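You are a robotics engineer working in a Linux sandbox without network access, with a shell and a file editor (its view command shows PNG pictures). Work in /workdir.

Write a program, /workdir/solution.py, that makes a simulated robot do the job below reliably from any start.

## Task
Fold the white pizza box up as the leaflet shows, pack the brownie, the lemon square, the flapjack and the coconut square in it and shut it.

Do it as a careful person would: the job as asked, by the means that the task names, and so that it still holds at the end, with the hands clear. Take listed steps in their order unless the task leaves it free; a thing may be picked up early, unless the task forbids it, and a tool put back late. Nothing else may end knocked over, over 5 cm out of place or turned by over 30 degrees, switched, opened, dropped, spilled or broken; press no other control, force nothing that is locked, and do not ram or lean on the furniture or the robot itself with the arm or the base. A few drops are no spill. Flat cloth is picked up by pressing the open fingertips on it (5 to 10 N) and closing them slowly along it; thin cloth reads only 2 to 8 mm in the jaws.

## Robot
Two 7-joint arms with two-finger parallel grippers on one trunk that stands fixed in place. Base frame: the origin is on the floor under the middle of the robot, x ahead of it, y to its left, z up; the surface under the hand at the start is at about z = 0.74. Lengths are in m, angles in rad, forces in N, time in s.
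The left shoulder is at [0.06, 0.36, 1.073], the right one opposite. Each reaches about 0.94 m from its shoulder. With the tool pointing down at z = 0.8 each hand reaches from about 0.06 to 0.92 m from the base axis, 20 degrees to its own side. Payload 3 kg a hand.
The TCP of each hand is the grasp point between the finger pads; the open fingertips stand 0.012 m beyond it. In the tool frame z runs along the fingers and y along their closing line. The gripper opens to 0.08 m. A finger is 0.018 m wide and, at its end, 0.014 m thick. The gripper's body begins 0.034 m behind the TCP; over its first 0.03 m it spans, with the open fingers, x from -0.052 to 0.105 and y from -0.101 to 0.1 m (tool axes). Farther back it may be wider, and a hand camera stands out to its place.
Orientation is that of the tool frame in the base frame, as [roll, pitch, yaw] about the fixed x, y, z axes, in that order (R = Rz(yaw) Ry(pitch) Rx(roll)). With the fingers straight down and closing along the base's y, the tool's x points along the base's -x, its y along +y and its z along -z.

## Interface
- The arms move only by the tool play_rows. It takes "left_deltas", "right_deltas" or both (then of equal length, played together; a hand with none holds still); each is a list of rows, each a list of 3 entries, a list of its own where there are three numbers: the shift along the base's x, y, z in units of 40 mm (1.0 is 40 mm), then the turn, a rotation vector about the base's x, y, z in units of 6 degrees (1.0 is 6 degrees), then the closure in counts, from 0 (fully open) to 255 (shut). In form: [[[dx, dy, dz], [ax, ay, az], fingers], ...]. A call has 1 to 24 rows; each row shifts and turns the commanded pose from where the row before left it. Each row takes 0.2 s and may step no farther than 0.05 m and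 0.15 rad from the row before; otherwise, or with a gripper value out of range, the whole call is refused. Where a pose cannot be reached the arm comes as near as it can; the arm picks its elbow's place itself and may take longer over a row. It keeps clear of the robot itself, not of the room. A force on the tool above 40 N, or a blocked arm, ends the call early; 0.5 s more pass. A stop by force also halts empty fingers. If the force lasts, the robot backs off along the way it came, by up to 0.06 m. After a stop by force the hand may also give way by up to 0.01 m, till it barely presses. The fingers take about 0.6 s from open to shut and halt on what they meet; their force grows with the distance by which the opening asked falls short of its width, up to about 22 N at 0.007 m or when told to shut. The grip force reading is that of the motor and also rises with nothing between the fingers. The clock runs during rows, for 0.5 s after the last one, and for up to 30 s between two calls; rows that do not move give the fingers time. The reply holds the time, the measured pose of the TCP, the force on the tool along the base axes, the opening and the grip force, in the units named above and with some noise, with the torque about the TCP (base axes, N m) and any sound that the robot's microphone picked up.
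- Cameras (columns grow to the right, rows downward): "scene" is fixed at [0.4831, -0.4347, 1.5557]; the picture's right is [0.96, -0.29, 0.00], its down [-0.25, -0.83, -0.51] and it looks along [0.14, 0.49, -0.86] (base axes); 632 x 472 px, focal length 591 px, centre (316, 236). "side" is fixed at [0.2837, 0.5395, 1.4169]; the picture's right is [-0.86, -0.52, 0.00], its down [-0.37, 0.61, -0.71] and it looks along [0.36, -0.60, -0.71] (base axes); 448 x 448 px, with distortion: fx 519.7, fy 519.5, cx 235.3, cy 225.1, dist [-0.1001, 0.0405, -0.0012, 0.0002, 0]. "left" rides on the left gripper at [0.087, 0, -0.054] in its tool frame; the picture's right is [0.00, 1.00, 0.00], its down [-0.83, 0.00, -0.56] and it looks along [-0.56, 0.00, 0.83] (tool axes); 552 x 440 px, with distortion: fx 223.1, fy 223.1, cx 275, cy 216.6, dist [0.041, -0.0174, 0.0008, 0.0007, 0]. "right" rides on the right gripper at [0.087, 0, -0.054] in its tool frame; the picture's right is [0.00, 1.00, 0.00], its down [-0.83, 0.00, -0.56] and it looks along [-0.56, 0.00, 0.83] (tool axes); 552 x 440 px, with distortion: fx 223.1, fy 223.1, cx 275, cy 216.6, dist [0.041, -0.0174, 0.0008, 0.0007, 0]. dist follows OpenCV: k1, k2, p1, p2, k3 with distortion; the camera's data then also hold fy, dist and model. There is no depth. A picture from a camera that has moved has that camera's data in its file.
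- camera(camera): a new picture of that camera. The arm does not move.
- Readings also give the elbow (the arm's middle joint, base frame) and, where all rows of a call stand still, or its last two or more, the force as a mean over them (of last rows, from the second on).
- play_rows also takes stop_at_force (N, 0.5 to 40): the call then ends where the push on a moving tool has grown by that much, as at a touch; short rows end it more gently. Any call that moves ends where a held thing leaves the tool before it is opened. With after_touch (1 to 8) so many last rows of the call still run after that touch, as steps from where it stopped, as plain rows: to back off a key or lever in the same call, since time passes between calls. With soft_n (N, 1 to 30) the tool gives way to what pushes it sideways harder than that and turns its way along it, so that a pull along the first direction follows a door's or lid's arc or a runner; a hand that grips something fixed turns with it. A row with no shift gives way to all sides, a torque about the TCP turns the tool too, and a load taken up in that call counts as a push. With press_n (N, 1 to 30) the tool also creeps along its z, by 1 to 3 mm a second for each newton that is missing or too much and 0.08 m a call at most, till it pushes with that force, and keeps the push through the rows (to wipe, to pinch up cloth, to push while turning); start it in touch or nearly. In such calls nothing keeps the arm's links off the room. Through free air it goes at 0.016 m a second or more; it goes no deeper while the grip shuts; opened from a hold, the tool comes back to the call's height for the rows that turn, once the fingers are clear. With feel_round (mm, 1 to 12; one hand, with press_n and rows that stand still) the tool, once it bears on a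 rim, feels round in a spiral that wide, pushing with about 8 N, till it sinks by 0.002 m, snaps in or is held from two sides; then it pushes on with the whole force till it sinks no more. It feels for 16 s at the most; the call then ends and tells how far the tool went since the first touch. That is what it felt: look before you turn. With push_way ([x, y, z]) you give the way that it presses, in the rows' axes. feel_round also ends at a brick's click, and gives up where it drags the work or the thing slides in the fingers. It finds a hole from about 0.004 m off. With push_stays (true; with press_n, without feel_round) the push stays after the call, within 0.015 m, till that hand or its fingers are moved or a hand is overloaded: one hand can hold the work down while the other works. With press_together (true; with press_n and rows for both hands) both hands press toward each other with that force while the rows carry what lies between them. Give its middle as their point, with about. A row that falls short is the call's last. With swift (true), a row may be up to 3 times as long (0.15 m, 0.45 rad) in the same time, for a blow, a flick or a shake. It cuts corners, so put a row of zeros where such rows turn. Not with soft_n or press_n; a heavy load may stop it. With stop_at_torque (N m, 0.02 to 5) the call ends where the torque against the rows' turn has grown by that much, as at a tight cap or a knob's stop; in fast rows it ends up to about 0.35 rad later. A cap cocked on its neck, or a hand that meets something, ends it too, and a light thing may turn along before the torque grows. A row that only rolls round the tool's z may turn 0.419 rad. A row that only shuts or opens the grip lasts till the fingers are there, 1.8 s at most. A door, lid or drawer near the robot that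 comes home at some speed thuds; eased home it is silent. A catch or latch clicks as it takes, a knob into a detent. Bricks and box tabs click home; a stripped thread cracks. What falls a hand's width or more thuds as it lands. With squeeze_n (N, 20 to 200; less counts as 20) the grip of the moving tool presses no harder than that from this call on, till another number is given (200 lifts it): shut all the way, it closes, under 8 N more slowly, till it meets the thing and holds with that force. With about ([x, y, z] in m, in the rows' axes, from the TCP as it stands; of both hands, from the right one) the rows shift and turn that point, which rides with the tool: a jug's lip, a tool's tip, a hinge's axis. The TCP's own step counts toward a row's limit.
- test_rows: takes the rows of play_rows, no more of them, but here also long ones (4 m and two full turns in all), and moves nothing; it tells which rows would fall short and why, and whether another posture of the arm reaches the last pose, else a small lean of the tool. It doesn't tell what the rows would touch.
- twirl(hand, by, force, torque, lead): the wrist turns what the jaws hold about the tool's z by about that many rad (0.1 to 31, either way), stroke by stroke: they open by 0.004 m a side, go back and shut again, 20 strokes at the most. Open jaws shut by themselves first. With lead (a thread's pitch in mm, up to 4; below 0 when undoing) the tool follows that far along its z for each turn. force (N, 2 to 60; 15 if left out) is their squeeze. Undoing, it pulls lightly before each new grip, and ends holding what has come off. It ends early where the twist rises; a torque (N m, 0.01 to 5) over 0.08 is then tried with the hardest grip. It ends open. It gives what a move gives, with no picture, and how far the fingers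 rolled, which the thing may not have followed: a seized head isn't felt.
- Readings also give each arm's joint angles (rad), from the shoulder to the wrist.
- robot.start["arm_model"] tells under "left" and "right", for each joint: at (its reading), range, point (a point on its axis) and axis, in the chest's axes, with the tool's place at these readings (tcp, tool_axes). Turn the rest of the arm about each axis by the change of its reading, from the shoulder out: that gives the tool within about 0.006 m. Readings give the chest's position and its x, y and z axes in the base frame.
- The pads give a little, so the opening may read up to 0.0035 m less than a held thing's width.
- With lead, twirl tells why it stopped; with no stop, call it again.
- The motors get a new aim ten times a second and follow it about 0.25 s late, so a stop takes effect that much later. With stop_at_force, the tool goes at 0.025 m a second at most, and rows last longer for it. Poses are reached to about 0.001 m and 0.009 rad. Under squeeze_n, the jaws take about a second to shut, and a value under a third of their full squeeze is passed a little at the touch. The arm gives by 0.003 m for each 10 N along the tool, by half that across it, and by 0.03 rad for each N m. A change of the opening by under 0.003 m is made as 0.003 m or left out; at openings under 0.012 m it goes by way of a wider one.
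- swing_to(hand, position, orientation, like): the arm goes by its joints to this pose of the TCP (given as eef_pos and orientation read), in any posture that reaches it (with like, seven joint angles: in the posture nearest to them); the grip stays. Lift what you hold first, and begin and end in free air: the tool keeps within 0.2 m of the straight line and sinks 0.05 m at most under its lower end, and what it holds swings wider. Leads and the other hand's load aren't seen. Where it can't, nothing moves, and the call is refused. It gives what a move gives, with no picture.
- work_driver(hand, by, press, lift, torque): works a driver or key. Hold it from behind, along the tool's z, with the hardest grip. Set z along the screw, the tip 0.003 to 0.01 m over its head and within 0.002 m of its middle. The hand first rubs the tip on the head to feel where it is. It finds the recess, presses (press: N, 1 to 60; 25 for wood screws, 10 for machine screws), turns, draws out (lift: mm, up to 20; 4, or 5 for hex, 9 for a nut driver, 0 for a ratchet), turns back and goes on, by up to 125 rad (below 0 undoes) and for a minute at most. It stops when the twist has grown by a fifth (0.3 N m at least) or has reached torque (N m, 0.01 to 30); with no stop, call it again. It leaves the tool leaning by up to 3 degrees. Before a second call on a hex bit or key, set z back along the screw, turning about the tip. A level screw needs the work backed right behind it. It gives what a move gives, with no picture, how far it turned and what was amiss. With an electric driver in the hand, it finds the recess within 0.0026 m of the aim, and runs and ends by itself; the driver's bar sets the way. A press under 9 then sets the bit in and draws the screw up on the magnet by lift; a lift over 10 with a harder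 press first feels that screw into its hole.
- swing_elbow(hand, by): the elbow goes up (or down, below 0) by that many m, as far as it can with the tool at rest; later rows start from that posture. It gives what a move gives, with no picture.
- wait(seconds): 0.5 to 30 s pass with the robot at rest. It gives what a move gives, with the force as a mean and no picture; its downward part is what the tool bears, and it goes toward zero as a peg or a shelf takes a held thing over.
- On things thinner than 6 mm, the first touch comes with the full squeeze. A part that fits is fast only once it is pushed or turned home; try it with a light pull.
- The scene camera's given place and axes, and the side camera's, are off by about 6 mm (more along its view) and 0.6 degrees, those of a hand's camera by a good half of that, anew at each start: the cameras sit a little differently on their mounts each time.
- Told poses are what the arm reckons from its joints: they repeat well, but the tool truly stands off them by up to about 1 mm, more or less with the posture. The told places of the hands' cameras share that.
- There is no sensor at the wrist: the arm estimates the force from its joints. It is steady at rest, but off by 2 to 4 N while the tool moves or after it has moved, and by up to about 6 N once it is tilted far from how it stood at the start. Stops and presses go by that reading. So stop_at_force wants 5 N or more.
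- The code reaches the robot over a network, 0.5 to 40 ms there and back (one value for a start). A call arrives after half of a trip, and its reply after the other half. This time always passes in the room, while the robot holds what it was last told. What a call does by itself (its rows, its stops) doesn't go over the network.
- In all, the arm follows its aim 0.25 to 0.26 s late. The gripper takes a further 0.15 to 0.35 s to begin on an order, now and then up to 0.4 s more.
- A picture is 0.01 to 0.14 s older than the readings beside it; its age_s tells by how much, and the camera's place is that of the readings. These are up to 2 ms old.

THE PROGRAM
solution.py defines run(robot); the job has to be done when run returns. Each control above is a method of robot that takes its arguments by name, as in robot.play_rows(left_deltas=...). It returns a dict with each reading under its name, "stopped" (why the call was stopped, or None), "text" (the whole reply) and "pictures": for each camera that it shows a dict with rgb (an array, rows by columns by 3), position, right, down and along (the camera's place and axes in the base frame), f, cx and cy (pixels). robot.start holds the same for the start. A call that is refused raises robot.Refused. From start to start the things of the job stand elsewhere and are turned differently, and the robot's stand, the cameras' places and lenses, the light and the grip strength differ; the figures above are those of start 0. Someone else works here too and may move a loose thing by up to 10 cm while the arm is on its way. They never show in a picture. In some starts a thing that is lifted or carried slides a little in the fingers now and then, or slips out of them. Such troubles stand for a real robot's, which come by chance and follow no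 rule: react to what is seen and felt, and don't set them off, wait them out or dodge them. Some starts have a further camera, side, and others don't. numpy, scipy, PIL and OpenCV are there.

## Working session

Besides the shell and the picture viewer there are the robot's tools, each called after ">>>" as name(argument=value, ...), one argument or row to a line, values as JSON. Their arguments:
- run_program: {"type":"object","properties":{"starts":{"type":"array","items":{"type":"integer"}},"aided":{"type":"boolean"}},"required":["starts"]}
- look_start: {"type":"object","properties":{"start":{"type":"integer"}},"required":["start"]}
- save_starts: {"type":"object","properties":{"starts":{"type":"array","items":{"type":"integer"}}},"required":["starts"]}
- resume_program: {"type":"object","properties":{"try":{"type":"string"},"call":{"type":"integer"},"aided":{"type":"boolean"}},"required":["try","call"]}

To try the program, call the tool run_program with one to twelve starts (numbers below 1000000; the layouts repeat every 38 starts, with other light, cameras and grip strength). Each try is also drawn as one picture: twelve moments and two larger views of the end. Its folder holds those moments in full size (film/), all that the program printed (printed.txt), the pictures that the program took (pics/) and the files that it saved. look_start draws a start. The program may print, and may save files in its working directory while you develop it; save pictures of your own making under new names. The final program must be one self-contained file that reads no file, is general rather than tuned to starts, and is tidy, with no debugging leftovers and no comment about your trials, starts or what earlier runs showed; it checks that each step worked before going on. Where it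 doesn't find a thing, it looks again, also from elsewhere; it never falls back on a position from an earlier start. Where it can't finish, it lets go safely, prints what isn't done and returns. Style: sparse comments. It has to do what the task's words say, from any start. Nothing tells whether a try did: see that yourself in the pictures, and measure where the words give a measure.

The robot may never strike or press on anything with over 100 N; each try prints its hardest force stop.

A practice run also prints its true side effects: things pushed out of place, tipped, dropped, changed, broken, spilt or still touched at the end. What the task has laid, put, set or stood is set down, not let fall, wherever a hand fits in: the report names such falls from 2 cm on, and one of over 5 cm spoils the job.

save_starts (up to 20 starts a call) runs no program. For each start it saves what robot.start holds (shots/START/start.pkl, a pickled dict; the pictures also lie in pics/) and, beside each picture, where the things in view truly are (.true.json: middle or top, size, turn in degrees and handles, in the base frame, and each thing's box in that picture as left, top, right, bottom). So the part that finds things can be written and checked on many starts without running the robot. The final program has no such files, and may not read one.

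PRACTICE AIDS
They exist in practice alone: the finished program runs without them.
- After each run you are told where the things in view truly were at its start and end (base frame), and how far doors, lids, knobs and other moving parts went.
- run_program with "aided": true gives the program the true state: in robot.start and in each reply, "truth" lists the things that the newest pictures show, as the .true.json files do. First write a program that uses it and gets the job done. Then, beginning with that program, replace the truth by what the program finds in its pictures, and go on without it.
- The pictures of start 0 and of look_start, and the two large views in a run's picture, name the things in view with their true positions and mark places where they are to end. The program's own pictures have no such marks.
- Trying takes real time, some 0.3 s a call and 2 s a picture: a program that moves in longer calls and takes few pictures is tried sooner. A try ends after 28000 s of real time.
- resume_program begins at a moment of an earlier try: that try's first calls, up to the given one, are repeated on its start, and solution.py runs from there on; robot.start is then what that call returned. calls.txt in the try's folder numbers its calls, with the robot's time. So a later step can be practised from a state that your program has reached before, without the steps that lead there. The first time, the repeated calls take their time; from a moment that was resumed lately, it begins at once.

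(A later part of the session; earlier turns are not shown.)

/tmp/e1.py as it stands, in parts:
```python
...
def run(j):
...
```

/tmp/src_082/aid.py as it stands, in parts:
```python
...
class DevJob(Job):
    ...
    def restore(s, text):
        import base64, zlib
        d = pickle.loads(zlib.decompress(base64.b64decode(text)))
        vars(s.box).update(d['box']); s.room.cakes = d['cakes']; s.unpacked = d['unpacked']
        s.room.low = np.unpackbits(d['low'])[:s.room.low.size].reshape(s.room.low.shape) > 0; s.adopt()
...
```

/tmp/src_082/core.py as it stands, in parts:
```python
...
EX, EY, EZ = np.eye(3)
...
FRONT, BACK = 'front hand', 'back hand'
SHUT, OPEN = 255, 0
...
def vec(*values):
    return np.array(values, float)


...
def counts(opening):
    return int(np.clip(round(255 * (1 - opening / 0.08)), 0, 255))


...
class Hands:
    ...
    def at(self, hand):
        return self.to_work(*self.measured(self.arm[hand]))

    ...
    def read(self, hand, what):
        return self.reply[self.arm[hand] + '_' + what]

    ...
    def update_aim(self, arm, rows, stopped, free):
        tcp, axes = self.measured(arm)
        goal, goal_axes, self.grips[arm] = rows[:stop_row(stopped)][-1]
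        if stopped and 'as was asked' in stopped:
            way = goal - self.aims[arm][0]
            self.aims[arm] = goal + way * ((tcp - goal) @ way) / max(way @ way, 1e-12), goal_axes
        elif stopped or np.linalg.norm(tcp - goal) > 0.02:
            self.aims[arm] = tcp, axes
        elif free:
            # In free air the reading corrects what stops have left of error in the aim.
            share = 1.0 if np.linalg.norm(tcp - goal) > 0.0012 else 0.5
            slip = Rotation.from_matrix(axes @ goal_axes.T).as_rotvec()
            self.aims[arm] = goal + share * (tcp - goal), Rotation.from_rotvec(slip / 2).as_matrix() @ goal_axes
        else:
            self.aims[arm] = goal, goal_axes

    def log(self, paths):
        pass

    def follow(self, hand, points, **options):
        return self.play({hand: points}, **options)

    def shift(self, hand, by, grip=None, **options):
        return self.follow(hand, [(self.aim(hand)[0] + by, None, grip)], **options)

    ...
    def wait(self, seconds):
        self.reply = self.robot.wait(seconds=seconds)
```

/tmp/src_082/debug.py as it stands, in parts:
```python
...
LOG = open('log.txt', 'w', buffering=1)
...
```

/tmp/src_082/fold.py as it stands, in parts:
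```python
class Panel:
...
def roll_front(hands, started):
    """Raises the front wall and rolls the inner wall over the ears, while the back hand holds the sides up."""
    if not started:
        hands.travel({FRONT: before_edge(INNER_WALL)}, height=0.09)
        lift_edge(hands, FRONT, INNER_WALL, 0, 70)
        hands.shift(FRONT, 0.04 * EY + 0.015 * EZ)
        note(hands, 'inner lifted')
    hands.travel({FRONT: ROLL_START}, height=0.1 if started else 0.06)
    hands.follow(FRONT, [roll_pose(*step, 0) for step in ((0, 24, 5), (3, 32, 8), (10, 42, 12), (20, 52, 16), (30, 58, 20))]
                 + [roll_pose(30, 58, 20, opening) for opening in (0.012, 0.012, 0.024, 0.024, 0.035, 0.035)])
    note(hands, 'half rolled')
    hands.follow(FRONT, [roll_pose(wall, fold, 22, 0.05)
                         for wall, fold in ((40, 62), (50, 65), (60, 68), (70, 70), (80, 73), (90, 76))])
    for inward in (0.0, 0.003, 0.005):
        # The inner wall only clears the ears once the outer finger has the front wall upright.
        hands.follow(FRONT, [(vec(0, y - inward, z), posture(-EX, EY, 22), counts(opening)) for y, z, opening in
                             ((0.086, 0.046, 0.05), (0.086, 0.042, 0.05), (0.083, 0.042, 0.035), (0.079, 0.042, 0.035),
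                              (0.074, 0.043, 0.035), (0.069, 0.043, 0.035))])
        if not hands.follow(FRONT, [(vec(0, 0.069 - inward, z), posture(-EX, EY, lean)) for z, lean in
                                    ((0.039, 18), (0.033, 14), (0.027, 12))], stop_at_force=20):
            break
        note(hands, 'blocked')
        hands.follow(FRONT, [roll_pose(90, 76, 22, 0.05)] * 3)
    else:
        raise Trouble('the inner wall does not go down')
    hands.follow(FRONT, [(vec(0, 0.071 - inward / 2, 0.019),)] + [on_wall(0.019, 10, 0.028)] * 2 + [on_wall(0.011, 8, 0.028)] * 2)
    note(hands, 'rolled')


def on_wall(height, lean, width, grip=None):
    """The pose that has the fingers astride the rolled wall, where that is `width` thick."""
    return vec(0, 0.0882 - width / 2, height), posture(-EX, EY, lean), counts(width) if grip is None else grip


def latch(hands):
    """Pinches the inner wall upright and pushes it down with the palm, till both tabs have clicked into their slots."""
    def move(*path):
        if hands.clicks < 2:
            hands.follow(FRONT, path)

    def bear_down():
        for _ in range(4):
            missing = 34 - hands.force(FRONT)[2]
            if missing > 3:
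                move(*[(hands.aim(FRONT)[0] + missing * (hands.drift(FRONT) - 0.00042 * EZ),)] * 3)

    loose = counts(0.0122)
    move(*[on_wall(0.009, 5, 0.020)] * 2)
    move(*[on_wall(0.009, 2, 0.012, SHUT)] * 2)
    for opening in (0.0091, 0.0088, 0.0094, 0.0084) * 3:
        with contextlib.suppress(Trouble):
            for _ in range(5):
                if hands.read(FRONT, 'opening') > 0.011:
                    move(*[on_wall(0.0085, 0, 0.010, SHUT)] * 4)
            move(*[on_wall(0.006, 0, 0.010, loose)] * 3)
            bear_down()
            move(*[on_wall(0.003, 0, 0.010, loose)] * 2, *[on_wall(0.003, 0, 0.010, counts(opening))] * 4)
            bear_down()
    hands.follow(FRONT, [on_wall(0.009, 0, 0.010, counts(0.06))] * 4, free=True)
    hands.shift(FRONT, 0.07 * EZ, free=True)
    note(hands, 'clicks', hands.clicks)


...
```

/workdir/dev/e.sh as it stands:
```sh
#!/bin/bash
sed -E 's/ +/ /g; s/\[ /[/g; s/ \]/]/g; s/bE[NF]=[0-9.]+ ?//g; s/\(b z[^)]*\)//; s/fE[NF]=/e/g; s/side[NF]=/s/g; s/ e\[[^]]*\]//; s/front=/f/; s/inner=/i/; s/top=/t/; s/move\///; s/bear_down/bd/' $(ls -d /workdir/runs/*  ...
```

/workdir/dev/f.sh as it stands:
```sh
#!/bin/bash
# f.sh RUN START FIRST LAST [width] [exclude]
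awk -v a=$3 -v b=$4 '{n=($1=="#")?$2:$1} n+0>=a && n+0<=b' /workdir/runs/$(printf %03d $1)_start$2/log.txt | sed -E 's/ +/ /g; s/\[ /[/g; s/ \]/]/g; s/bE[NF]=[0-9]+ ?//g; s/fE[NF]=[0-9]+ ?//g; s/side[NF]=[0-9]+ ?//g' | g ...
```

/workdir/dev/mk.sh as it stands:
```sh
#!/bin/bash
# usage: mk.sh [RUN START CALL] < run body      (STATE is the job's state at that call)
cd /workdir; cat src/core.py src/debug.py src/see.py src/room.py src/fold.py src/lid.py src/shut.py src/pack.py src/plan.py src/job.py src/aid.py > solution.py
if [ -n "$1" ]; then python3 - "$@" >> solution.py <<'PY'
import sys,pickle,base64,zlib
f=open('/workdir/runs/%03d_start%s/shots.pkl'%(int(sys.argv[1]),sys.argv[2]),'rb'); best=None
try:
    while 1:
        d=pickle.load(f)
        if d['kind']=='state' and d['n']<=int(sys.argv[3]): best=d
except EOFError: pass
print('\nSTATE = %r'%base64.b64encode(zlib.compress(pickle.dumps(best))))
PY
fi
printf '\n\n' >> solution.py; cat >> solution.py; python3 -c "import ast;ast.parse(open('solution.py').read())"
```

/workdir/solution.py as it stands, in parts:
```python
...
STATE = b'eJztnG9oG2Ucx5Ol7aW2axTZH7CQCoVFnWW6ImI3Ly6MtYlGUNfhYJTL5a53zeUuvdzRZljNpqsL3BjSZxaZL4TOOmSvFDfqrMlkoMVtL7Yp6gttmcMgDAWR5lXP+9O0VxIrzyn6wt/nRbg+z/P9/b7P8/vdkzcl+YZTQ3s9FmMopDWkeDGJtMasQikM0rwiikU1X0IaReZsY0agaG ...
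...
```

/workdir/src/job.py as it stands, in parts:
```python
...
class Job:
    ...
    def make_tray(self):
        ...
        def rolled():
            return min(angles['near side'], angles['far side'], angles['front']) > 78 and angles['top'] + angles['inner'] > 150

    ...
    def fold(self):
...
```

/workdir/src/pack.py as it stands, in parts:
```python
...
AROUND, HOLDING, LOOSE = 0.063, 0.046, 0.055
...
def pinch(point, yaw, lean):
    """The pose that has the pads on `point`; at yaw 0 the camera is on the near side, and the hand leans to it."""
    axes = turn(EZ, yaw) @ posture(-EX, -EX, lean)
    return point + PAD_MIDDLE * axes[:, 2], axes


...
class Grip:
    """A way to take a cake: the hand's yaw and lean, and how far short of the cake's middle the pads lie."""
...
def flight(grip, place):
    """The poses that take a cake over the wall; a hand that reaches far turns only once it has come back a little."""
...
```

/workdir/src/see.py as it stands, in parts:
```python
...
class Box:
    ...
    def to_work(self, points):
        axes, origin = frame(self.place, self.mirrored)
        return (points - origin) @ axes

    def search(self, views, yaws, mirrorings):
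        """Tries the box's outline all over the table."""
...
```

```bash
cd /workdir; python3 - <<'E'
s=open('src/fold.py').read()
old=s[s.index("    loose = counts(0.0122)\n"):s.index("    hands.follow(FRONT, [on_wall(0.009, 0, 0.010, counts(0.06))] * 4, free=True)")]
new='''    def pinch():
        # The tabs drag on the floor; where the jaws stall, they take a new run.
        gained = 1.0
        for _ in range(6):
            width = hands.read(FRONT, 'opening')
            run_up = [on_wall(0.0085, 0, 0.010, counts(width + 0.007))] * 3 if gained < 0.001 else []
            move(*run_up, *[on_wall(0.0085, 0, 0.010, SHUT)] * 4)
            gained = width - hands.read(FRONT, 'opening')
            if width - gained < 0.0096:
                return

    loose = counts(0.0122)
    move(*[on_wall(0.009, 5, 0.020)] * 2)
    move(*[on_wall(0.009, 2, 0.012, SHUT)] * 2)
    for number, opening in enumerate((0.0091, 0.0088, 0.0094, 0.0084) * 3):
        with contextlib.suppress(Trouble):
            if number % 2 == 0 or hands.read(FRONT, 'opening') > 0.011:
                pinch()
                bear_down()
            move(*[on_wall(0.006, 0, 0.010)] * 2, *[on_wall(0.006, 0, 0.010, loose)] * 3)
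            bear_down()
            move(*[on_wall(0.003, 0, 0.010, loose)] * 2, *[on_wall(0.003, 0, 0.010, counts(opening))] * 4)
            bear_down()
'''
s=s.replace(old,new)
s=s.replace('''    for inward in (0.0, 0.003, 0.005):
''','''    for inward, force in ((0.0, 20), (0.003, 22), (0.005, 26), (0.003, 32)):
''').replace("((0.039, 18), (0.033, 14), (0.027, 12))], stop_at_force=20)","((0.039, 18), (0.033, 14), (0.027, 12))], stop_at_force=force)")
open('src/fold.py','w').write(s)
s=open('src/core.py').read()
s=s.replace("elif stopped or np.linalg.norm(tcp - goal) > 0.02:","elif stopped or np.linalg.norm(tcp - goal) > 0.028:")
open('src/core.py','w').write(s)
s=open('src/job.py').read()
s=s.replace("return min(angles['near side'], angles['far side'], angles['front']) > 78 and angles['top'] + angles['inner'] > 150","return min(angles['near side'], angles['far side'], angles['front']) > 78")
open('src/job.py','w').write(s)
E
grep -n "def on_wall" -A3 src/fold.py; cat src/pack.py
```

```text
163:def on_wall(height, lean, width, grip=None):
164-    """The pose that has the fingers astride the rolled wall, where that is `width` thick."""
165-    return vec(0, 0.0882 - width / 2, height), posture(-EX, EY, lean), counts(width) if grip is None else grip
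166-


# Each cake's place on the floor, and whether the jaws close across the box there.
PLACES = {'brownie': (0.014, -0.050, True), 'lemon square': (-0.042, -0.018, False),
          'flapjack': (-0.018, 0.042, True), 'coconut square': (0.042, 0.020, False)}
PINCH_HEIGHT, PAD_MIDDLE, CARRY_RISE = 0.0135, 0.0065, 0.066
AROUND, HOLDING, LOOSE = 0.063, 0.046, 0.055
RIM_POINTS = np.array([(x, y, 0) for x in np.linspace(-1, 1, 5) for y in np.linspace(-1, 1, 5)]) * CAKE / 2


def pinch(point, yaw, lean):
    """The pose that has the pads on `point`; at yaw 0 the camera is on the near side, and the hand leans to it."""
    axes = turn(EZ, yaw) @ posture(-EX, -EX, lean)
    return point + PAD_MIDDLE * axes[:, 2], axes


def overhead(foot, yaw):
    """The pose from which the camera sees a cake past the box's walls."""
    return pinch(foot + turn(EZ, yaw) @ vec(0.045, 0, 0.095), yaw, 0)


def parked(hands, hand):
    return hands.to_work(SHOULDERS[hands.arm[hand]] * vec(0, 1.4, 0) + vec(0.42, 0, TABLE + 0.3), posture(-EX))


def in_box(foot):
    return np.abs(foot[:2]).max() < 0.075


def stowed(foot, yaw):
    """Whether a cake lies on the floor and out of the way of the lid's wings and flap."""
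    x, y, _ = (foot + CAKE_POINTS @ turn(EZ, yaw).T).T
    return -0.075 < x.min() and x.max() < 0.0715 and -0.084 < y.min() and y.max() < 0.074


def on_cakes(points, cakes, margin):
    return any((np.abs((points - foot) @ turn(EZ, yaw)) < vec(CAKE / 2, CAKE / 2, CAKE_HEIGHT) + margin).all(1).any()
               for foot, yaw in cakes)


def fits(tip, axes, opening, cakes):
    """Whether the hand, so far open, stays off the box's walls and these cakes."""
    fingers = tip + np.array([(x, side * (opening / 2 + out), z) for x in (-0.009, 0, 0.009) for side in (-1, 1) for out, z in
                              ((0, 0), (0.005, 0), (0.01, 0), (FINGER, 0), (0.019, -0.015), (0.026, -0.025))]) @ axes.T
    body = tip + BODY @ axes.T
    off_fingers, off_body = (np.abs(points[:, :2]).max(1) - 0.082 for points in (fingers, body))
    return not (on_cakes(fingers, cakes, 0.001) or (np.abs(off_fingers) < 0.004).any()
                or ((off_body < 0.01) & (body[:, 2] < 0.0535)).any())


def free_place(name, cakes):
    """The place nearest to a cake's own that these cakes leave free for it and the fingers, or None."""
    *own, own_way = PLACES[name]
    places = [(x, y, across) for x in np.arange(-0.046, 0.0441, 0.002) for y in np.arange(-0.052, 0.0461, 0.002)
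              for across in (False, True)]
    for x, y, across in sorted(places, key=lambda place: np.hypot(*(vec(*place[:2]) - own)) + 0.03 * (place[2] != own_way)):
        foot = vec(x, y, CARD)
        if not on_cakes(foot + RIM_POINTS, cakes, 0.005) and fits(*pinch(foot + PINCH_HEIGHT * EZ, 90 * across, 0), LOOSE, cakes):
            return x, y, across
    return None


def leave_room(names, cakes):
    """Whether these cakes in the box leave room for the named ones."""
    place = names and free_place(names[0], cakes)
    return not names or bool(place and leave_room(names[1:], cakes + [(vec(*place[:2], CARD), 0.0)]))


class Grip:
    """A way to take a cake: the hand's yaw and lean, and how far short of the cake's middle the pads lie."""

    def __init__(self, hand, foot, yaw, opening, turned, lean, short):
        self.hand, self.foot, self.opening, self.yaw, self.lean = hand, foot, opening, yaw + turned, lean
        self.sign, self.short, self.height = -1 if lean < 0 else 1, short, PINCH_HEIGHT
        self.point = foot + PINCH_HEIGHT * EZ - self.sign * short * turn(EZ, self.yaw) @ EX

    def pose(self, rise=0.0):
        return pinch(self.point + rise * EZ, self.yaw, self.lean)

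    def near(self, other, distance):
        return np.linalg.norm(self.foot - other.foot) < distance and abs(self.yaw - other.yaw) < 15

    def approach(self):
        """Poses that turn the hand high up and on the robot's side of the cake, and end where it sees the cake."""
        before = 0.1 if self.lean >= 0 else 0.19
        poses = [pinch(self.point - back * EX + 0.11 * EZ, self.yaw * part, self.lean * part)
                 for back, part in ((before, 0.5), (before, 1), (0.1 if self.lean >= 0 else 0.06, 1))]
        return poses + [overhead(self.foot, self.yaw)] * bool(in_box(self.foot))

    def cake(self, tip, axes):
        """The held cake's corners, with the hand at this pose."""
        first_tip, first_axes = self.pose()
        return tip + (self.foot + CAKE_POINTS @ turn(EZ, self.yaw).T - first_tip) @ first_axes @ axes.T

    def allow_for(self, slide):
        """Notes that the cake has slid so far along the tool's x and z."""
        shift = self.pose()[1][:, ::2] @ (slide - np.clip(slide, -0.0015, 0.0015))
        self.short += self.sign * shift @ turn(EZ, self.yaw) @ EX
        self.height -= min(shift[2], 0)


def plan_grip(hands, hand, foot, yaw, others, place=None):
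    """The grip that reaches a cake with the least lean; given a place, the whole way there is tested."""
    yaw, roll = (yaw + 45) % 90 - 45, -outer_side(hand)[1]
    ways = [(0, lean, short) for lean, short in ((0, 0), (5, 0), (10, 0), (14, 0.002), (18, 0.004), (22, 0.006), (25, 0.008),
                                                   (28, 0.010), (31, 0.012))]
    ways += [(180 * roll, -lean, short) for lean, short in ((20, 0.004), (26, 0.006), (32, 0.008), (38, 0.010), (44, 0.012))]
    upright = [(turned, 0, short) for short in (0, 0.008, -0.008, 0.014, -0.014) for turned in (0, 90 * roll, -90 * roll)]
    for opening in (AROUND, LOOSE):
        for way in upright if in_box(foot) else ways + upright:
            grip = Grip(hand, foot, yaw, opening, *way)
            poses = [(tip + 0.004 * EX, axes) for tip, axes in (grip.pose(0.07), grip.pose())]
            if place:
                tip, axes = pinch(*setting(grip, place, 0), 0)
                poses = grip.approach() + poses + flight(grip, place)[::2] + [(tip + 0.008 * hands.outward(hand, tip), axes)]
            if fits(*grip.pose(), opening, others) and hands.reaches(hand, poses):
                return grip
    raise Trouble('a cake is out of reach')


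def let_jaws_settle(hands, hand, count):
    """Waits for so many like readings: on a soft thing the jaws may hunt for their opening at first."""
    openings = [hands.read(hand, 'opening')]
    while len(openings) < count or (np.ptp(openings[-count:]) > 0.0008 and len(openings) < 10):
        hands.wait(0.5)
        openings.append(hands.read(hand, 'opening'))


def take_cake(hands, grip):
    hands.follow(grip.hand, [grip.pose(rise) for rise in (0.015, 0.005, 0)], free=True)
    hands.follow(grip.hand, [(*grip.pose(), counts(HOLDING))])
    let_jaws_settle(hands, grip.hand, 3)
    hands.follow(grip.hand, [grip.pose(rise) for rise in (0.003, 0.012)])
    let_jaws_settle(hands, grip.hand, 2)


def setting(grip, place, angle):
    """The pose over a place while the cake, which hangs at `angle`, turns down about its low edge."""
    x, y, across = place
    yaw = -90 * outer_side(grip.hand)[1] * across
    reach = CAKE / 2 + grip.short
    slack = reach - reach * cos(angle) + grip.height * sin(angle)
    point = vec(x, y, CARD + reach * sin(angle) + grip.height * cos(angle))
    return point + grip.sign * (0.6 * slack - grip.short) * turn(EZ, yaw) @ EX, yaw


def flight(grip, place):
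    """The poses that take a cake over the wall; a hand that reaches far turns only once it has come back a little."""
    end, yaw = setting(grip, place, abs(grip.lean))
    start = vec(*grip.point[:2], CARD + grip.height)
    parts = np.linspace(0, 1, 11)
    return [pinch(start + (end - start) * part + CARRY_RISE * EZ, grip.yaw + (yaw - grip.yaw) * turned, grip.lean * (1 - turned))
            for part, turned in zip(parts, np.interp(parts, [0.4 if grip.lean < 0 else 0, 1], [0, 1]))]


def carry_cake(hands, grip, place):
    try:
        hands.follow(grip.hand, flight(grip, place), step=0.03, carrying=True)
    except Trouble as trouble:
        if 'left the tool' not in str(trouble):
            put_cake_back(hands, grip, place)
        raise


def ease_down(hands, hand, poses):
    """Lowers a cake slowly through these poses, or till it bears on something."""
    hands.follow(hand, [(poses[0][0] + rise * EZ, poses[0][1]) for rise in (0.04, 0.025, 0.018)], step=0.02)
    unloaded = hands.force(hand)[2]
    for _ in range(3):
        poses = [pose for pose in poses if pose[0][2] < hands.aim(hand)[0][2]]
        if not (poses and hands.follow(hand, poses, step=0.0015, stop_at_force=5)):
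            break
        if hands.force(hand)[2] > unloaded + 3:
            break


def put_cake_back(hands, grip, place):
    path, here = flight(grip, place), hands.at(grip.hand)[0]
    hands.follow(grip.hand, path[np.argmin([np.linalg.norm(tip - here) for tip, _ in path])::-1], step=0.03, carrying=True)
    ease_down(hands, grip.hand, [grip.pose(grip.height - PINCH_HEIGHT + 0.002)])


def set_cake_down(hands, grip, place):
    poses = [pinch(*setting(grip, place, angle), 0) for angle in np.linspace(abs(grip.lean), 0, 2 + int(abs(grip.lean) / 8))]
    hands.follow(grip.hand, [(poses[0][0] + CARRY_RISE * EZ, poses[0][1])], carrying=True)
    ease_down(hands, grip.hand, poses)


def let_cake_go(hands, hand):
    hands.shift(hand, np.zeros(3), counts(LOOSE))
    hands.follow(hand, [(vec(*hands.aim(hand)[0][:2], max(hands.aim(hand)[0][2], 0.075)),)], step=0.02, free=True)
```

```bash
cd /workdir; python3 - <<'E'
s=open('src/fold.py').read()
s=s.replace("move(*[on_wall(0.006, 0, 0.010)] * 2, *[on_wall(0.006, 0, 0.010, loose)] * 3)","move(*[on_wall(0.006, 0, 0.010, loose)] * 3)")
s=s.replace("    def pinch():","    def squeeze():").replace("                pinch()\n","                squeeze()\n")
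open('src/fold.py','w').write(s)
E
sed -n 166,215p src/fold.py; cat src/room.py
```

```text
def latch(hands):
    """Pinches the inner wall upright and pushes it down with the palm, till both tabs have clicked into their slots."""
    def move(*path):
        if hands.clicks < 2:
            hands.follow(FRONT, path)

    def bear_down():
        for _ in range(4):
            missing = 34 - hands.force(FRONT)[2]
            if missing > 3:
                move(*[(hands.aim(FRONT)[0] + missing * (hands.drift(FRONT) - 0.00042 * EZ),)] * 3)

    def squeeze():
        # The tabs drag on the floor; where the jaws stall, they take a new run.
        gained = 1.0
        for _ in range(6):
            width = hands.read(FRONT, 'opening')
            run_up = [on_wall(0.0085, 0, 0.010, counts(width + 0.007))] * 3 if gained < 0.001 else []
            move(*run_up, *[on_wall(0.0085, 0, 0.010, SHUT)] * 4)
            gained = width - hands.read(FRONT, 'opening')
            if width - gained < 0.0096:
                return

    loose = counts(0.0122)
    move(*[on_wall(0.009, 5, 0.020)] * 2)
    move(*[on_wall(0.009, 2, 0.012, SHUT)] * 2)
    for number, opening in enumerate((0.0091, 0.0088, 0.0094, 0.0084) * 3):
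        with contextlib.suppress(Trouble):
            if number % 2 == 0 or hands.read(FRONT, 'opening') > 0.011:
                squeeze()
                bear_down()
            move(*[on_wall(0.006, 0, 0.010, loose)] * 3)
            bear_down()
            move(*[on_wall(0.003, 0, 0.010, loose)] * 2, *[on_wall(0.003, 0, 0.010, counts(opening))] * 4)
            bear_down()
    hands.follow(FRONT, [on_wall(0.009, 0, 0.010, counts(0.06))] * 4, free=True)
    hands.shift(FRONT, 0.07 * EZ, free=True)
    note(hands, 'clicks', hands.clicks)


def make_tray(hands, started):
    hands.clicks = 0
    raise_sides(hands)
    roll_front(hands, started)
    hands.follow(BACK, [(vec(*hands.at(BACK)[0][:2], 0.06),)], step=0.01, free=True)
    latch(hands)




CAKE, CAKE_HEIGHT = 0.048, 0.022
# The top of each cake against the card's white: its range of hues, least saturation and range of brightness.
CAKE_COLOURS = {'brownie': (132, 170, 0.18, -3.0, -0.6), 'lemon square': (85, 107, 0.40, -1.4, 0.6),
                'flapjack': (114, 130, 0.30, -1.6, 0.4), 'coconut square': (175, 225, 0.14, -1.0, 0.6)}
FAN = np.array([(cos(angle), sin(angle)) for angle in range(0, 360, 15)])
CAKE_POINTS = np.array([(*(0.020 * vec(x, y) + (0.004 - bevel) * way), z)
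                        for x in (-1, 1) for y in (-1, 1) for way in FAN[::2] if way[0] * x > -0.01 and way[1] * y > -0.01
                        for bevel, z in ((0.001, 0), (0, 0.002), (0, CAKE_HEIGHT - 0.002), (0.002, CAKE_HEIGHT))])


def patches(mask, least):
    """The connected parts of a mask that have at least so many pixels."""
    labels, count = ndimage.label(mask)
    return [labels == index for index in np.flatnonzero(np.bincount(labels.ravel())[1:] >= least) + 1]


def hull(mask):
    return cv2.fillConvexPoly(np.zeros(mask.shape, np.uint8), cv2.convexHull(cv2.findNonZero(mask.astype(np.uint8))), 1) > 0


def rectangle(mask):
    corners = cv2.boxPoints(cv2.minAreaRect(cv2.findNonZero(mask.astype(np.uint8))))
    return cv2.fillConvexPoly(np.zeros(mask.shape, np.uint8), np.round(corners).astype(np.int32), 1) > 0


def cake_colours(view):
    """Which cake's top each pixel looks like, counted from 1, and how much like any cake it is."""
    across, along, brightness = np.moveaxis(view.tints, 2, 0)
    hue, saturation = np.degrees(np.arctan2(along, across)) % 360, np.hypot(across, along)
    tops = np.zeros(hue.shape, int)
    for label, (first, last, least, darkest, brightest) in enumerate(CAKE_COLOURS.values(), 1):
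        alike = (hue > first) & (hue < last) & (saturation > least) & (brightness > darkest) & (brightness < brightest)
        tops[ndimage.binary_opening(alike, np.ones((4, 4)))] = label
    return tops, saturation * (hue > 85) * (hue < 225) / np.where(hue > 170, 0.12, 0.22)


def cake_masks(view, name):
    """The pixels of a cake's colour: with the darker sides next to them, and without."""
    tops, warmth = cake_colours(view)
    away, nearest = ndimage.distance_transform_edt(tops == 0, return_indices=True)
    mine = tops[tuple(nearest)] == list(CAKE_COLOURS).index(name) + 1
    darkness = np.maximum(-0.9 - view.tints[..., 2], 0) / 0.7
    for mask in ((away < 40) & (warmth + darkness > 1), (away < 12) & (warmth > 1.2)):
        mask = ndimage.binary_opening(ndimage.binary_fill_holes(ndimage.binary_closing(mask & mine)), np.ones((5, 5)))
        # Blur makes a dark thing look smaller.
        yield (ndimage.binary_dilation(mask, np.ones((3, 3))) if name == 'brownie' else mask) & (view.clear > 0)


def fit_cake(shapes, height):
    """The misfit, foot and yaw of the cake that has these outlines; two views also give its height."""
    pixels = [np.argwhere(shape)[:, ::-1] for _, shape in shapes]
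    extents = [(points @ FAN.T).max(0) + 0.3 for points in pixels]
    start = shapes[0][0].locate(pixels[0].mean(0), height + CAKE_HEIGHT / 2)
    scales = [(start - view.eye) @ view.axes[:, 2] / view.picture['f'] for view, _ in shapes]
    if not 0.03 < np.ptp(pixels[0], axis=0).max() * scales[0] < 0.11:
        return np.inf, start, 0.0

    def foot(values):
        return vec(*values[:2], TABLE + height + values[2] * (len(shapes) > 1))

    def misses(values):
        points = foot(values) + CAKE_POINTS @ turn(EZ, values[3]).T
        return np.concatenate([((view.project(points) @ FAN.T).max(0) - extent) * scale
                               for (view, _), extent, scale in zip(shapes, extents, scales)])

    fit = min((optimize.least_squares(misses, [*start[:2], 0, yaw], x_scale=[1, 1, 1, 2000], loss='soft_l1', f_scale=0.001,
                                      max_nfev=15) for yaw in (0, 30, 60)), key=lambda fit: fit.cost)
    return np.abs(fit.fun).mean(), foot(fit.x), (fit.x[3] + 45) % 90 - 45


def sightings(view, name, height=0.006):
    """(misfit, foot, yaw, outline) of all in a view that looks like this cake, the likeliest first."""
    found = []
    for patch in (patch for mask in cake_masks(view, name) for patch in patches(mask, 80)):
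        shape = hull(patch)
        ring = cv2.dilate(shape.astype(np.uint8), np.ones((9, 9), np.uint8)) > cv2.dilate(shape.astype(np.uint8), None)
        if patch.sum() > 0.7 * shape.sum() and np.percentile(view.tints[ring, 2], 60) > -1.2:
            misfit, foot, yaw = fit_cake([(view, shape)], height)
            found.append((misfit + 0.003 * (view.clear[ring] == 0).mean(), foot, yaw, (view, shape)))
    return sorted((sighting for sighting in found if sighting[0] < 0.004), key=lambda sighting: sighting[0])


def slide_in_hand(view, name, corners, axes):
    """How far along the tool's x and z a held cake lies from these corners; None where it isn't seen."""
    tops, warmth = cake_colours(view)
    likeness = np.clip(4 * warmth / (0.95 if name == 'brownie' else 2.4) - 2, -1, 1)[::2, ::2]
    squeezed = corners - 0.035 * (corners - corners.mean(0))

    def silhouette(slide):
        outline = cv2.convexHull(np.round(view.project(squeezed + axes[:, ::2] @ slide) * 4).astype(np.int32))
        return cv2.fillConvexPoly(np.zeros(likeness.shape, np.uint8), outline, 1, shift=3) > 0

    slide = np.zeros(2)
    for step in (0.004, 0.001):
        slide = max((slide + step * vec(x, z) for x in range(-6, 7) for z in range(-4, 5)),
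                    key=lambda slide: likeness[silhouette(slide)].sum() - 4e3 * np.linalg.norm(slide))
    shape = silhouette(slide)
    own = tops[::2, ::2][shape] == list(CAKE_COLOURS).index(name) + 1
    return slide if likeness[shape].mean() > 0.3 and own.mean() > 0.03 else None


def distances(mask):
    """Each cell's distance from the mask, negative within it."""
    return (ndimage.distance_transform_edt(~mask) - ndimage.distance_transform_edt(mask)) * STEP


class Room:
    """Where the cakes are, and how far each spot of the table is from its edge and from the things on it."""

    def __init__(self):
        self.cakes, self.low = {}, np.zeros(GRID.shape[:2], bool)
        self.to_edge = self.to_any = self.to_tall = None

    def find_cakes(self, views, names):
        for name in names:
            found = [sighting for view in views for sighting in sightings(view, name) if sighting[0] < 0.002]
            self.cakes.pop(name, None)
            if found:
                self.cakes[name] = min(found, key=lambda sighting: sighting[0])[1:3]

    def chart(self, views, box):
        green, wood, card, seen = np.zeros((4, *GRID.shape[:2]), bool)
        for view in views:
            across, along, brightness = np.moveaxis(cv2.GaussianBlur(view.tints, (0, 0), 0.8), 2, 0)
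            images = (np.hypot(across - 0.1, 0.6 * (along - 0.055)) < 0.055) & (brightness > -1.0), \
                     (np.hypot(across + 0.21, 0.6 * (along - 0.3)) < 0.1) & (brightness > -1.0), box.cover(view), view.clear
            for layer, image in zip((green, wood, card, seen), images):
                layer |= plan_view(view, image.astype(np.float32)) > 0.5
        tops = [rectangle(np.any(parts, 0)) for parts in (patches(ndimage.binary_opening(green, iterations=2), 300),
                                                          patches(ndimage.binary_opening(wood, iterations=2), 2500)) if parts]
        if not tops:
            raise Trouble('the table is not in sight')
        table = ndimage.binary_closing(np.any(tops, 0), np.ones((7, 7)))
        things = ndimage.binary_opening(table & ~(green | card | (wood & ~tops[0])), np.ones((3, 3)))
        for foot, _ in self.cakes.values():
            self.low |= np.linalg.norm(GRID - foot[:2], axis=2) < 0.072
        tall = ndimage.binary_opening(things & ~self.low, np.ones((4, 4))) | (~seen & (GRID[..., 0] > 0.5))
        self.to_edge, self.to_any, self.to_tall = -distances(table), distances(things | tall), distances(tall)
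```

```bash
cd /workdir; dev/f.sh 83 64 288 345 210 'pair|turns_at' | sed -E 's/box\[.*//; s/\((b|f) z[^)]*\)//; s/ e\[[^]]*\]//g' | head -60
```

```text
288 496s hover/move_cake F[268.8 47.2 45.5] F[1.9 0.5 0.9] o63.2  
# 288 grip lemon square front hand -3 5 [-42. -18. 0.] 
289 498s take_cake/move_cake F[269. 47. 15.7] F[0.2 0.9 1.] o63.2  
290 499s take_cake/move_cake F[268.6 45.8 16.] F[0.1 1.4 0.2] o38.6  
296 505s take_cake/move_cake F[268.7 46.4 27.] F[0.8 0.1 -1.2] o46.0  
# 298 slide [2. -2.] 
# 298 CAKE lemon at [264.6 46.9 30.] tilt 0 hand [268.7 46.3 27.]
299 509s carry_cake/move_cake F[120.5 14.9 76.7] F[0.9 0.2 0.9] o46.4  stopped in row 12 (left hand): the held thing left the tool; the commanded pose is now the measured one bo
300 510s let_cake_go/move_cake F[120.5 14.8 76.8] F[1. 0.3 1.5] o54.2  
301 511s let_cake_go/move_cake F[120.5 14.8 76.8] F[1. 0.3 1.5] o54.2  
# 301 TROUBLE stopped in row 12 (left hand): the held thing left the tool; the commanded pose is now the measured one 
302 512s withdraw/pack F[120.2 15.1 99.5] F[1.7 -0.9 0.3] o54.2  
303 515s views_from/look F[-19.5 89.2 170.4] F[0.5 0.8 -0.8] o80.0 B[-20.7 -191.5 170.3] F[-0.9 -0. -0.9] o80.0 
304 516s views_from/look B[-20. -188.7 169.5] F[-0.8 -0.8 -1.2] o80.0  
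# 306 LOOK [] 516s share 0.88 err [1.6 0.2 -0.7] {} [24, 27]
307 520s views_from/survey F[88.9 330.6 398.] F[-0.8 -1.2 0.3] o80.0 B[55.8 -245.3 398.2] F[-0.8 0.3 -0.5] o80.0 
314 527s hover/move_cake B[16.4 11.7 122.7] F[-0.6 0.3 -0.5] o63.2  
# 315 TROUBLE the lemon square is not where it was 
316 529s views_from/look B[-20.4 -190.2 170.] F[-0.1 0.5 -0.9] o80.0  
317 533s views_from/look F[-18.9 91.1 171.1] F[0.7 -0.8 0.7] o80.0  
318 535s views_from/look F[-21.1 89.2 170.] F[0.9 0.7 1.9] o80.0  
# 321 LOOK [] 537s share 0.87 err [1.1 0.4 -0.6] {} [22, 14]
322 540s views_from/survey F[89.8 331.1 398.1] F[-0.1 -1.5 -0.3] o80.0 B[56. -245.7 397.8] F[-0.9 0.6 -0.8] o80.0 
323 541s views_from/survey F[89. 329.6 397.9] F[0.1 0.1 1.] o80.0  
328 546s hover/move_cake B[17. 11.2 123.1] F[-0.4 -1.5 -0.7] o63.2  
# 329 TROUBLE the lemon square is not where it was 
330 548s views_from/look B[-20.3 -190.3 170.4] F[-0.6 0.5 -0.6] o80.0  
331 551s views_from/look F[-20.8 89.1 171.] F[0.6 0.8 0.4] o80.0  
332 552s views_from/look F[-19.1 90.7 169.5] F[0.3 0.3 1.4] o80.0  
# 334 LOOK [] 552s share 0.89 err [1.1 0.2 -0.7] {} [22, 14]
335 555s views_from/survey F[88.8 330.2 398.5] F[0.3 0.3 -1.2] o80.0 B[55.9 -244.9 398.2] F[-1.6 0.1 -1.5] o80.0 
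341 562s hover/move_cake B[16. 11.9 123.2] F[-0.1 -1.2 0.6] o63.2  
# 342 TROUBLE the lemon square is not where it was 
343 564s views_from/look B[-19.3 -190.3 169.] F[-0.1 0.9 -0.6] o80.0  
344 568s views_from/look F[-20.1 91.2 170.1] F[0.2 -0.4 0.3] o80.0  
345 569s views_from/look F[-20.9 89.9 170.] F[0.9 -0.1 0.6] o80.0  
```

```bash
cd /workdir; for d in runs/079_* runs/082_* runs/083_*; do python3 - $d <<'E'
import re,sys
L=open(sys.argv[1]+'/log.txt').read().split('\n')
out=[];k=0
for l in L:
    if ' grip ' in l and l.startswith('#'): out.append('| '+l.split()[3][:3]+' L'+re.findall(r'hand -?\d+ (-?\d+)',l)[0]); k=0
    elif 'take_cake' in l:
        k+=1
        if k in(2,3): out.append(re.search(r' o([\d.]+)',l).group(1))
    elif l.startswith('#') and ' slide ' in l: out.append('s'+re.sub(r'\s+',',',re.search(r'slide (None|\[[^]]*\])',l).group(1).replace('.','').replace('[ ','[')))
    elif 'TROUBLE' in l and out: out.append('T:'+('LEFT' if 'left the tool' in l else l.split('TROUBLE')[1][:30]))
if any('T:' in o for o in out) or any(re.match(r'[34]\d\.\d',o) and float(o)<43 for o in out): print(sys.argv[1][5:].replace('_start',':'),' '.join(out)[:420])
E
done
```

```text
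079:39 | bro L14 47.0 47.3 s[-1,-1] s[0,1] | lem L14 46.5 47.0 s[1,-1] s[3,0] | fla L5 47.0 47.3 s[0,-1] s[0,0] | coc L0 40.0 46.5 s[0,10] T: the coconut square is not fir | coc L0 46.2 47.3 s[2,9] T: the coconut square is not fir | coc L0 46.5 46.7 s[1,-1] s[2,0]
079:40 | bro L22 46.5 46.2 s[-2,0] s[-4,5] T:LEFT | lem L-38 45.2 45.2 s[1,0] s[-1,-1] | fla L-38 45.0 45.0 s[1,-1] s[3,-1] | coc L18 44.7 44.7 s[-2,-1] s[-1,-1]
079:42 | bro L14 44.8 44.8 s[-3,1] s[-4,2] | lem L18 46.2 46.2 s[0,-1] s[3,-1] T:LEFT | fla L10 46.0 44.6 s[-1,5] sNone T: the flapjack is not where it  | fla L10 46.0 46.0 s[0,0] s[3,0] T:LEFT | coc L5 46.4 46.4 s[1,0] s[1,1] T:LEFT
079:48 | bro L5 46.6 46.9 s[0,-1] s[-1,2] | lem L14 46.2 46.3 s[1,-2] s[3,-2] | fla L25 44.9 44.8 s[-2,-1] s[0,-1] | coc L14 46.0 46.3 s[-1,0] s[1,0] T:LEFT
079:49 | bro L0 45.0 45.0 s[-2,2] s[-4,2] | lem L0 46.9 47.3 s[0,1] s[1,1] | fla L0 46.7 47.3 s[-1,0] s[-3,2] | coc L0 44.3 46.5 s[-3,12] T: the coconut square is not fir | coc L0 47.1 47.1 s[-2,0] s[0,0]
079:52 | bro L10 44.7 44.8 s[-3,-2] s[-3,0] | lem L0 46.0 46.0 s[0,0] s[1,-1] | fla L0 45.0 44.8 s[-1,0] s[0,0] | coc L0 45.2 45.2 s[0,0] s[0,1] T: shut_lid stopped in row 1 (le
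079:55 | bro L22 44.7 44.6 s[-3,0] s[-1,-1] | lem L10 46.9 46.9 s[0,-2] s[2,-1] T:LEFT | fla L5 45.2 45.2 s[0,-1] s[2,0] | coc L0 45.0 44.9 s[0,0] s[2,-1]
079:63 | bro L0 46.7 47.0 s[-2,2] T: left hand out of reach, appro | bro L0 45.1 45.1 s[-2,2] T: left hand out of reach, appro | bro L0 45.9 46.2 s[-3,1] T: left hand out of reach, appro | bro L0 45.9 45.9 s[-3,2] T: left hand out of reach, appro | bro L0 45.1 45.4 s[-2,3] T: left hand out of reach, appro | bro L0 45.1 45.6 s[-2,2] T: left hand out of reach, appro | bro L0 44.8 44.8 s[-2,2] T: left hand out of reach, appro
079:66 | bro L0 45.8 45.8 s[1,0] s[3,0] | lem L0 39.8 46.8 s[1,8] T: the lemon square is not firml | lem L0 46.1 46.1 s[2,-1] s[1,1] | fla L0 45.1 45.1 s[-2,1] s[-2,3] | coc L0 45.8 46.3 s[-1,2] s[-1,3]
082:44 | bro L14 45.4 45.4 s[-4,3] s[-2,4] | lem L10 46.8 46.8 s[2,-1] T:LEFT | lem L0 46.3 46.8 s[0,1] s[0,2] | fla L5 44.8 44.9 s[-1,1] s[0,3] | coc L0 46.1 46.5 s[2,0] s[2,1] T: pat_lid the lid does not go d T: pat_lid the lid does not go d T: pat_lid the lid does not go d T: pat_lid the lid does not go d
082:46 | bro L14 47.2 47.2 s[-1,0] s[0,2] | lem L22 46.4 46.0 s[0,-1] T:LEFT | lem L22 46.8 46.8 s[3,-3] s[4,-3] | fla L10 46.4 47.6 s[0,-1] s[0,1] | coc L5 44.9 44.9 s[-2,0] s[-1,0] T: shut_lid stopped in row 2 (ri T: shut_lid stopped in row 13 (r T: shut_lid stopped in row 13 (r T: shut_lid stopped in row 13 (r T: shut_lid stopped in row 13 (r
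083:46 | bro L14 47.2 47.2 s[-1,-1] s[0,1] | lem L22 46.4 46.4 s[1,-1] s[2,-1] | fla L10 44.9 45.6 s[0,0] s[1,1] | coc L5 39.8 46.8 s[0,1] s[2,1]
083:64 | bro L0 46.4 46.8 s[-3,2] s[-2,5] | lem L5 38.6 46.0 s[2,-2] T:LEFT T: the lemon square is not where T: the lemon square is not where T: the lemon square is not where T: the lemon square is not where T: the lemon square is not where T: the lemon square is not where T: the lemon square is not where
```

```bash
cd /workdir; dev/f.sh 82 44 250 420 170 'pair|turns_at' | grep -B8 -A6 'TROUBLE stopped' | sed -E 's/box\[.*//; s/\((b|f) z[^)]*\)//; s/ e\[[^]]*\]//g' | grep -E 'CAKE|carry|grip'| head; dev/f.sh 82 46 250 420 170 'pair|turns_at' | grep -B8 -A16 'TROUBLE stopped' | sed -E 's/box\[.*//; s/\((b|f) z[^)]*\)//; s/ e\[[^]]*\]//g' | grep -E 'CAKE|carry|grip' | head
cat > /tmp/e1.py <<'E'
@guarded
def run(j):
    j.restore(STATE); hands=j.hands; arm=hands.arm[FRONT]
    hands.grips[arm]=counts(HOLDING)
    def rel(tag):
        t=[t for t in hands.reply['truth'] if t['name']=='lemon square'][0]
        print(tag, '%.1f'%hands.reply['t'], hands.at(FRONT)[0]*1000, (j.box.to_work(vec(*t['centre']))-hands.at(FRONT)[0])*1000, t['tilt'], hands.read(FRONT,'opening'), hands.read(FRONT,'grasp_force'), file=LOG)
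    hands.log=lambda p:None
    for k in range(3): hands.wait(3); rel('wait')
    hands.shift(FRONT, 0.054*EZ, step=0.03); rel('up')
    for k in range(7):
        hands.shift(FRONT, vec(-0.04,-0.008,0), step=0.03); rel('fly')
E
dev/mk.sh 83 64 298 < /tmp/e1.py
```

```text
# 301 CAKE lemon at [261.3 -3.7 30.] tilt 0 hand [261.1 -3.3 26.7]
302 506s carry_cake/move_cake B[157.4 -8.5 76.8] F[-0.6 -1.7 1.4] o46.1  stopped in row 9 (right hand): the held thing left the tool; the 
# 376 CAKE lemon at [288.4 -104.7 30.] tilt 1 hand [286.3 -104.9 27.7]
377 603s carry_cake/move_cake B[286.3 -104.1 46.9] F[-0.7 -0.2 -0.2] o46.0  stopped in row 1 (right hand): the held thing left the tool; t
# 397 CAKE lemon at [288.3 -105.4 19.] tilt 0 err [7.5 0.7 -2.] 0 misfit 0.6
# 406 CAKE lemon at [288.3 -105.4 19.] tilt 0 err [4. 1. 0.3] 0 misfit 1.7
# 413 grip lemon square back hand 0 22 [-46. -18. 0.] 
# 420 CAKE lemon at [288.2 -104.4 30.] tilt 0 hand [289.1 -104.1 27.4]
```

>>> resume_program(
  try="083_start64",
  call=298,
  aided=true,
)

```text
start 64: the program ran to its end; ended at 524 s after 11 calls; force stops 0; side effects: bake lemon is still touched; picture: runs/086_start64/film.png
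truly, at the start (base frame, m): white pizza box middle [0.586, -0.096, 0.741], turned 172.0 degrees; brownie middle [0.795, 0.097, 0.759], turned -94.0 degrees; white pizza box inside top [0.586, -0.098, 0.743], turned 172.0 degrees; lemon square middle [0.791, 0.015, 0.759], turned -90.0 degrees; flapjack middle [0.787, -0.066, 0.759], turned -96.0 degrees; coconut square middle [0.783, -0.148, 0.759], turned -92.0 degrees; white pizza box right lid wing middle [0.46, -0.3, 0.741], turned to 0.0 degrees (shut 90.0, open 0.0); white pizza box lid middle [0.555, -0.311, 0.741], turned to 0.0 degrees (shut 90.0, open 0.0); white pizza box right back ear middle [0.466, -0.191, 0.741], turned to 0.0 degrees (shut 90.0, open 0.0); white pizza box lid flap middle [0.541, -0.41, 0.741], turned to 0.0 degrees (shut 90.0, open 0.0); white pizza box back wall middle [0.57, -0.206, 0.741], turned to -0.0 degrees (shut 90.0, open 0.0); blue lolly stick middle [0.563, 0.277, 0.797], turned -90.0 degrees; purple lolly stick middle [0.638, 0.277, 0.797], turned -90.0 degrees; white pizza box left lid wing middle [0.65, -0.327, 0.741], turned to 0.0 degrees (shut 90.0, open 0.0); white pizza box inner wall middle [0.609, 0.067, 0.741], turned to 0.0 degrees (shut 90.0, open 0.0); white pizza box right front ear middle [0.497, 0.03, 0.741], turned to -0.0 degrees (shut 90.0, open 0.0)
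truly, at the end (base frame, m): white pizza box middle [0.528, -0.047, 0.741], turned -176.0 degrees; brownie middle [0.546, -0.094, 0.754], turned -177.0 degrees; white pizza box inside top [0.528, -0.048, 0.743], turned -176.0 degrees; lemon square middle [0.515, -0.057, 0.824], turned -90.0 degrees; flapjack middle [0.787, -0.066, 0.759], turned -96.0 degrees; coconut square middle [0.783, -0.148, 0.759], turned -92.0 degrees; white pizza box right side middle [0.446, -0.052, 0.766], turned to 88.7 degrees (shut 90.0, open 0.0); white pizza box wall top middle [0.522, 0.037, 0.79], turned to 78.9 degrees (shut 90.0, open 0.0); white pizza box right back ear middle [0.478, -0.134, 0.766], turned to 89.0 degrees (shut 90.0, open 0.0); white pizza box inner wall middle [0.523, 0.033, 0.767], turned to 100.1 degrees (shut 90.0, open 0.0); white pizza box left side middle [0.61, -0.041, 0.766], turned to 88.5 degrees (shut 90.0, open 0.0); white pizza box front wall middle [0.522, 0.04, 0.766], turned to 89.5 degrees (shut 90.0, open 0.0); white pizza box left back ear middle [0.588, -0.126, 0.766], turned to 89.7 degrees (shut 90.0, open 0.0); white pizza box right front ear middle [0.47, 0.033, 0.766], turned to 89.6 degrees (shut 90.0, open 0.0); white pizza box left front ear middle [0.575, 0.04, 0.766], turned to 89.9 degrees (shut 90.0, open 0.0); white pizza box back wall middle [0.535, -0.157, 0.743], turned to 2.9 degrees (shut 90.0, open 0.0)
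truly, parts that move: white pizza box right lid wing turns from 90 (shut) to 0 (open) degrees: 0 at the start, -0.1 to 172 on the way, 95.1 at the end; white pizza box lid turns from 90 (shut) to 0 (open) degrees: 0 at the start, -24.6 to 1.1 on the way, -3.7 at the end; white pizza box right back ear turns from 90 (shut) to 0 (open) degrees: 0 at the start, 0 to 165.3 on the way, 89 at the end; white pizza box lid flap turns from 90 (shut) to 0 (open) degrees: 0 at the start, -0.1 to 109.2 on the way, 58.2 at the end; white pizza box back wall turns from 90 (shut) to 0 (open) degrees: -0 at the start, -12.3 to 3.4 on the way, 2.9 at the end; white pizza box left lid wing turns from 90 (shut) to 0 (open) degrees: 0 at the start, -0.3 to 166.6 on the way, 92.2 at the end; white pizza box inner wall turns from 90 (shut) to 0 (open) degrees: 0 at the start, 0 to 134.3 on the way, 100.1 at the end; white pizza box right front ear turns from 90 (shut) to 0 (open) degrees: -0 at the start, -0 to 162.7 on the way, 89.6 at the end
```

```bash
cd /workdir; dev/e.sh 140
```

```text
wait 509.6 [268.5 46.4 27.1] [-3.9 0.5 2.9] 0 0.0464 3.5
wait 513.1 [268.5 46.4 27.1] [-3.9 0.5 2.9] 0 0.0464 3.7
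wait 516.6 [268.5 46.4 27.1] [-3.9 0.5 2.9] 0 0.0464 3.5
up 517.6 [268.1 46. 80.7] [-3.6 -0.1 3.3] 0 0.0464 3.2
fly 518.5 [228.6 38.7 81.1] [-3.6 0.4 2.9] 0 0.0464 3.2
fly 519.4 [188.2 30.1 81.3] [-3.7 0.2 3.7] 0 0.0464 3.0
fly 520.4 [148.6 22.5 81.2] [-3.6 0. 2.8] 0 0.0464 3.2
fly 521.3 [109.1 13.9 81.2] [-3.6 -0.2 2.8] 0 0.0464 2.6
fly 522.3 [68.6 6.9 81.3] [-3.6 0.1 2.7] 0 0.0464 3.0
fly 523.2 [28.6 -1.8 81.7] [-3.1 -0. 3.3] 0 0.0464 3.6
fly 524.2 [-11.1 -9.7 80.8] [-4. 0.1 3.2] 0 0.0464 3.1
# 11 end box[-1 0 1] -176 t0 s89 t79 i100 s88 f90 e90 e90 back=3 
```

```bash
cd /workdir; cat > /tmp/e1.py <<'E'
@guarded
def run(j):
    j.restore(STATE); hands=j.hands; arm=hands.arm[FRONT]
    hands.grips[arm]=counts(HOLDING)
    def rel(tag):
        t=[t for t in hands.reply['truth'] if t['name']=='lemon square'][0]
        print(tag, '%.1f'%hands.reply['t'], hands.at(FRONT)[0]*1000, (j.box.to_work(vec(*t['centre']))-hands.at(FRONT)[0])*1000, t['tilt'], hands.read(FRONT,'opening'), hands.read(FRONT,'grasp_force'), hands.reply['stopped'], file=LOG)
    hands.log=lambda p:None
    grip=Grip(FRONT, vec(0.268,0.0464,0.008), -3, AROUND, 0, 5, 0); place=(-0.042,-0.018,False)
    path=flight(grip,place)
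    for k in range(8):
        hands.follow(FRONT, path if k%2==0 else path[::-1], step=0.03, carrying=True); rel('fly')
E
dev/mk.sh 83 64 298 < /tmp/e1.py
```

```text
(no output)
```

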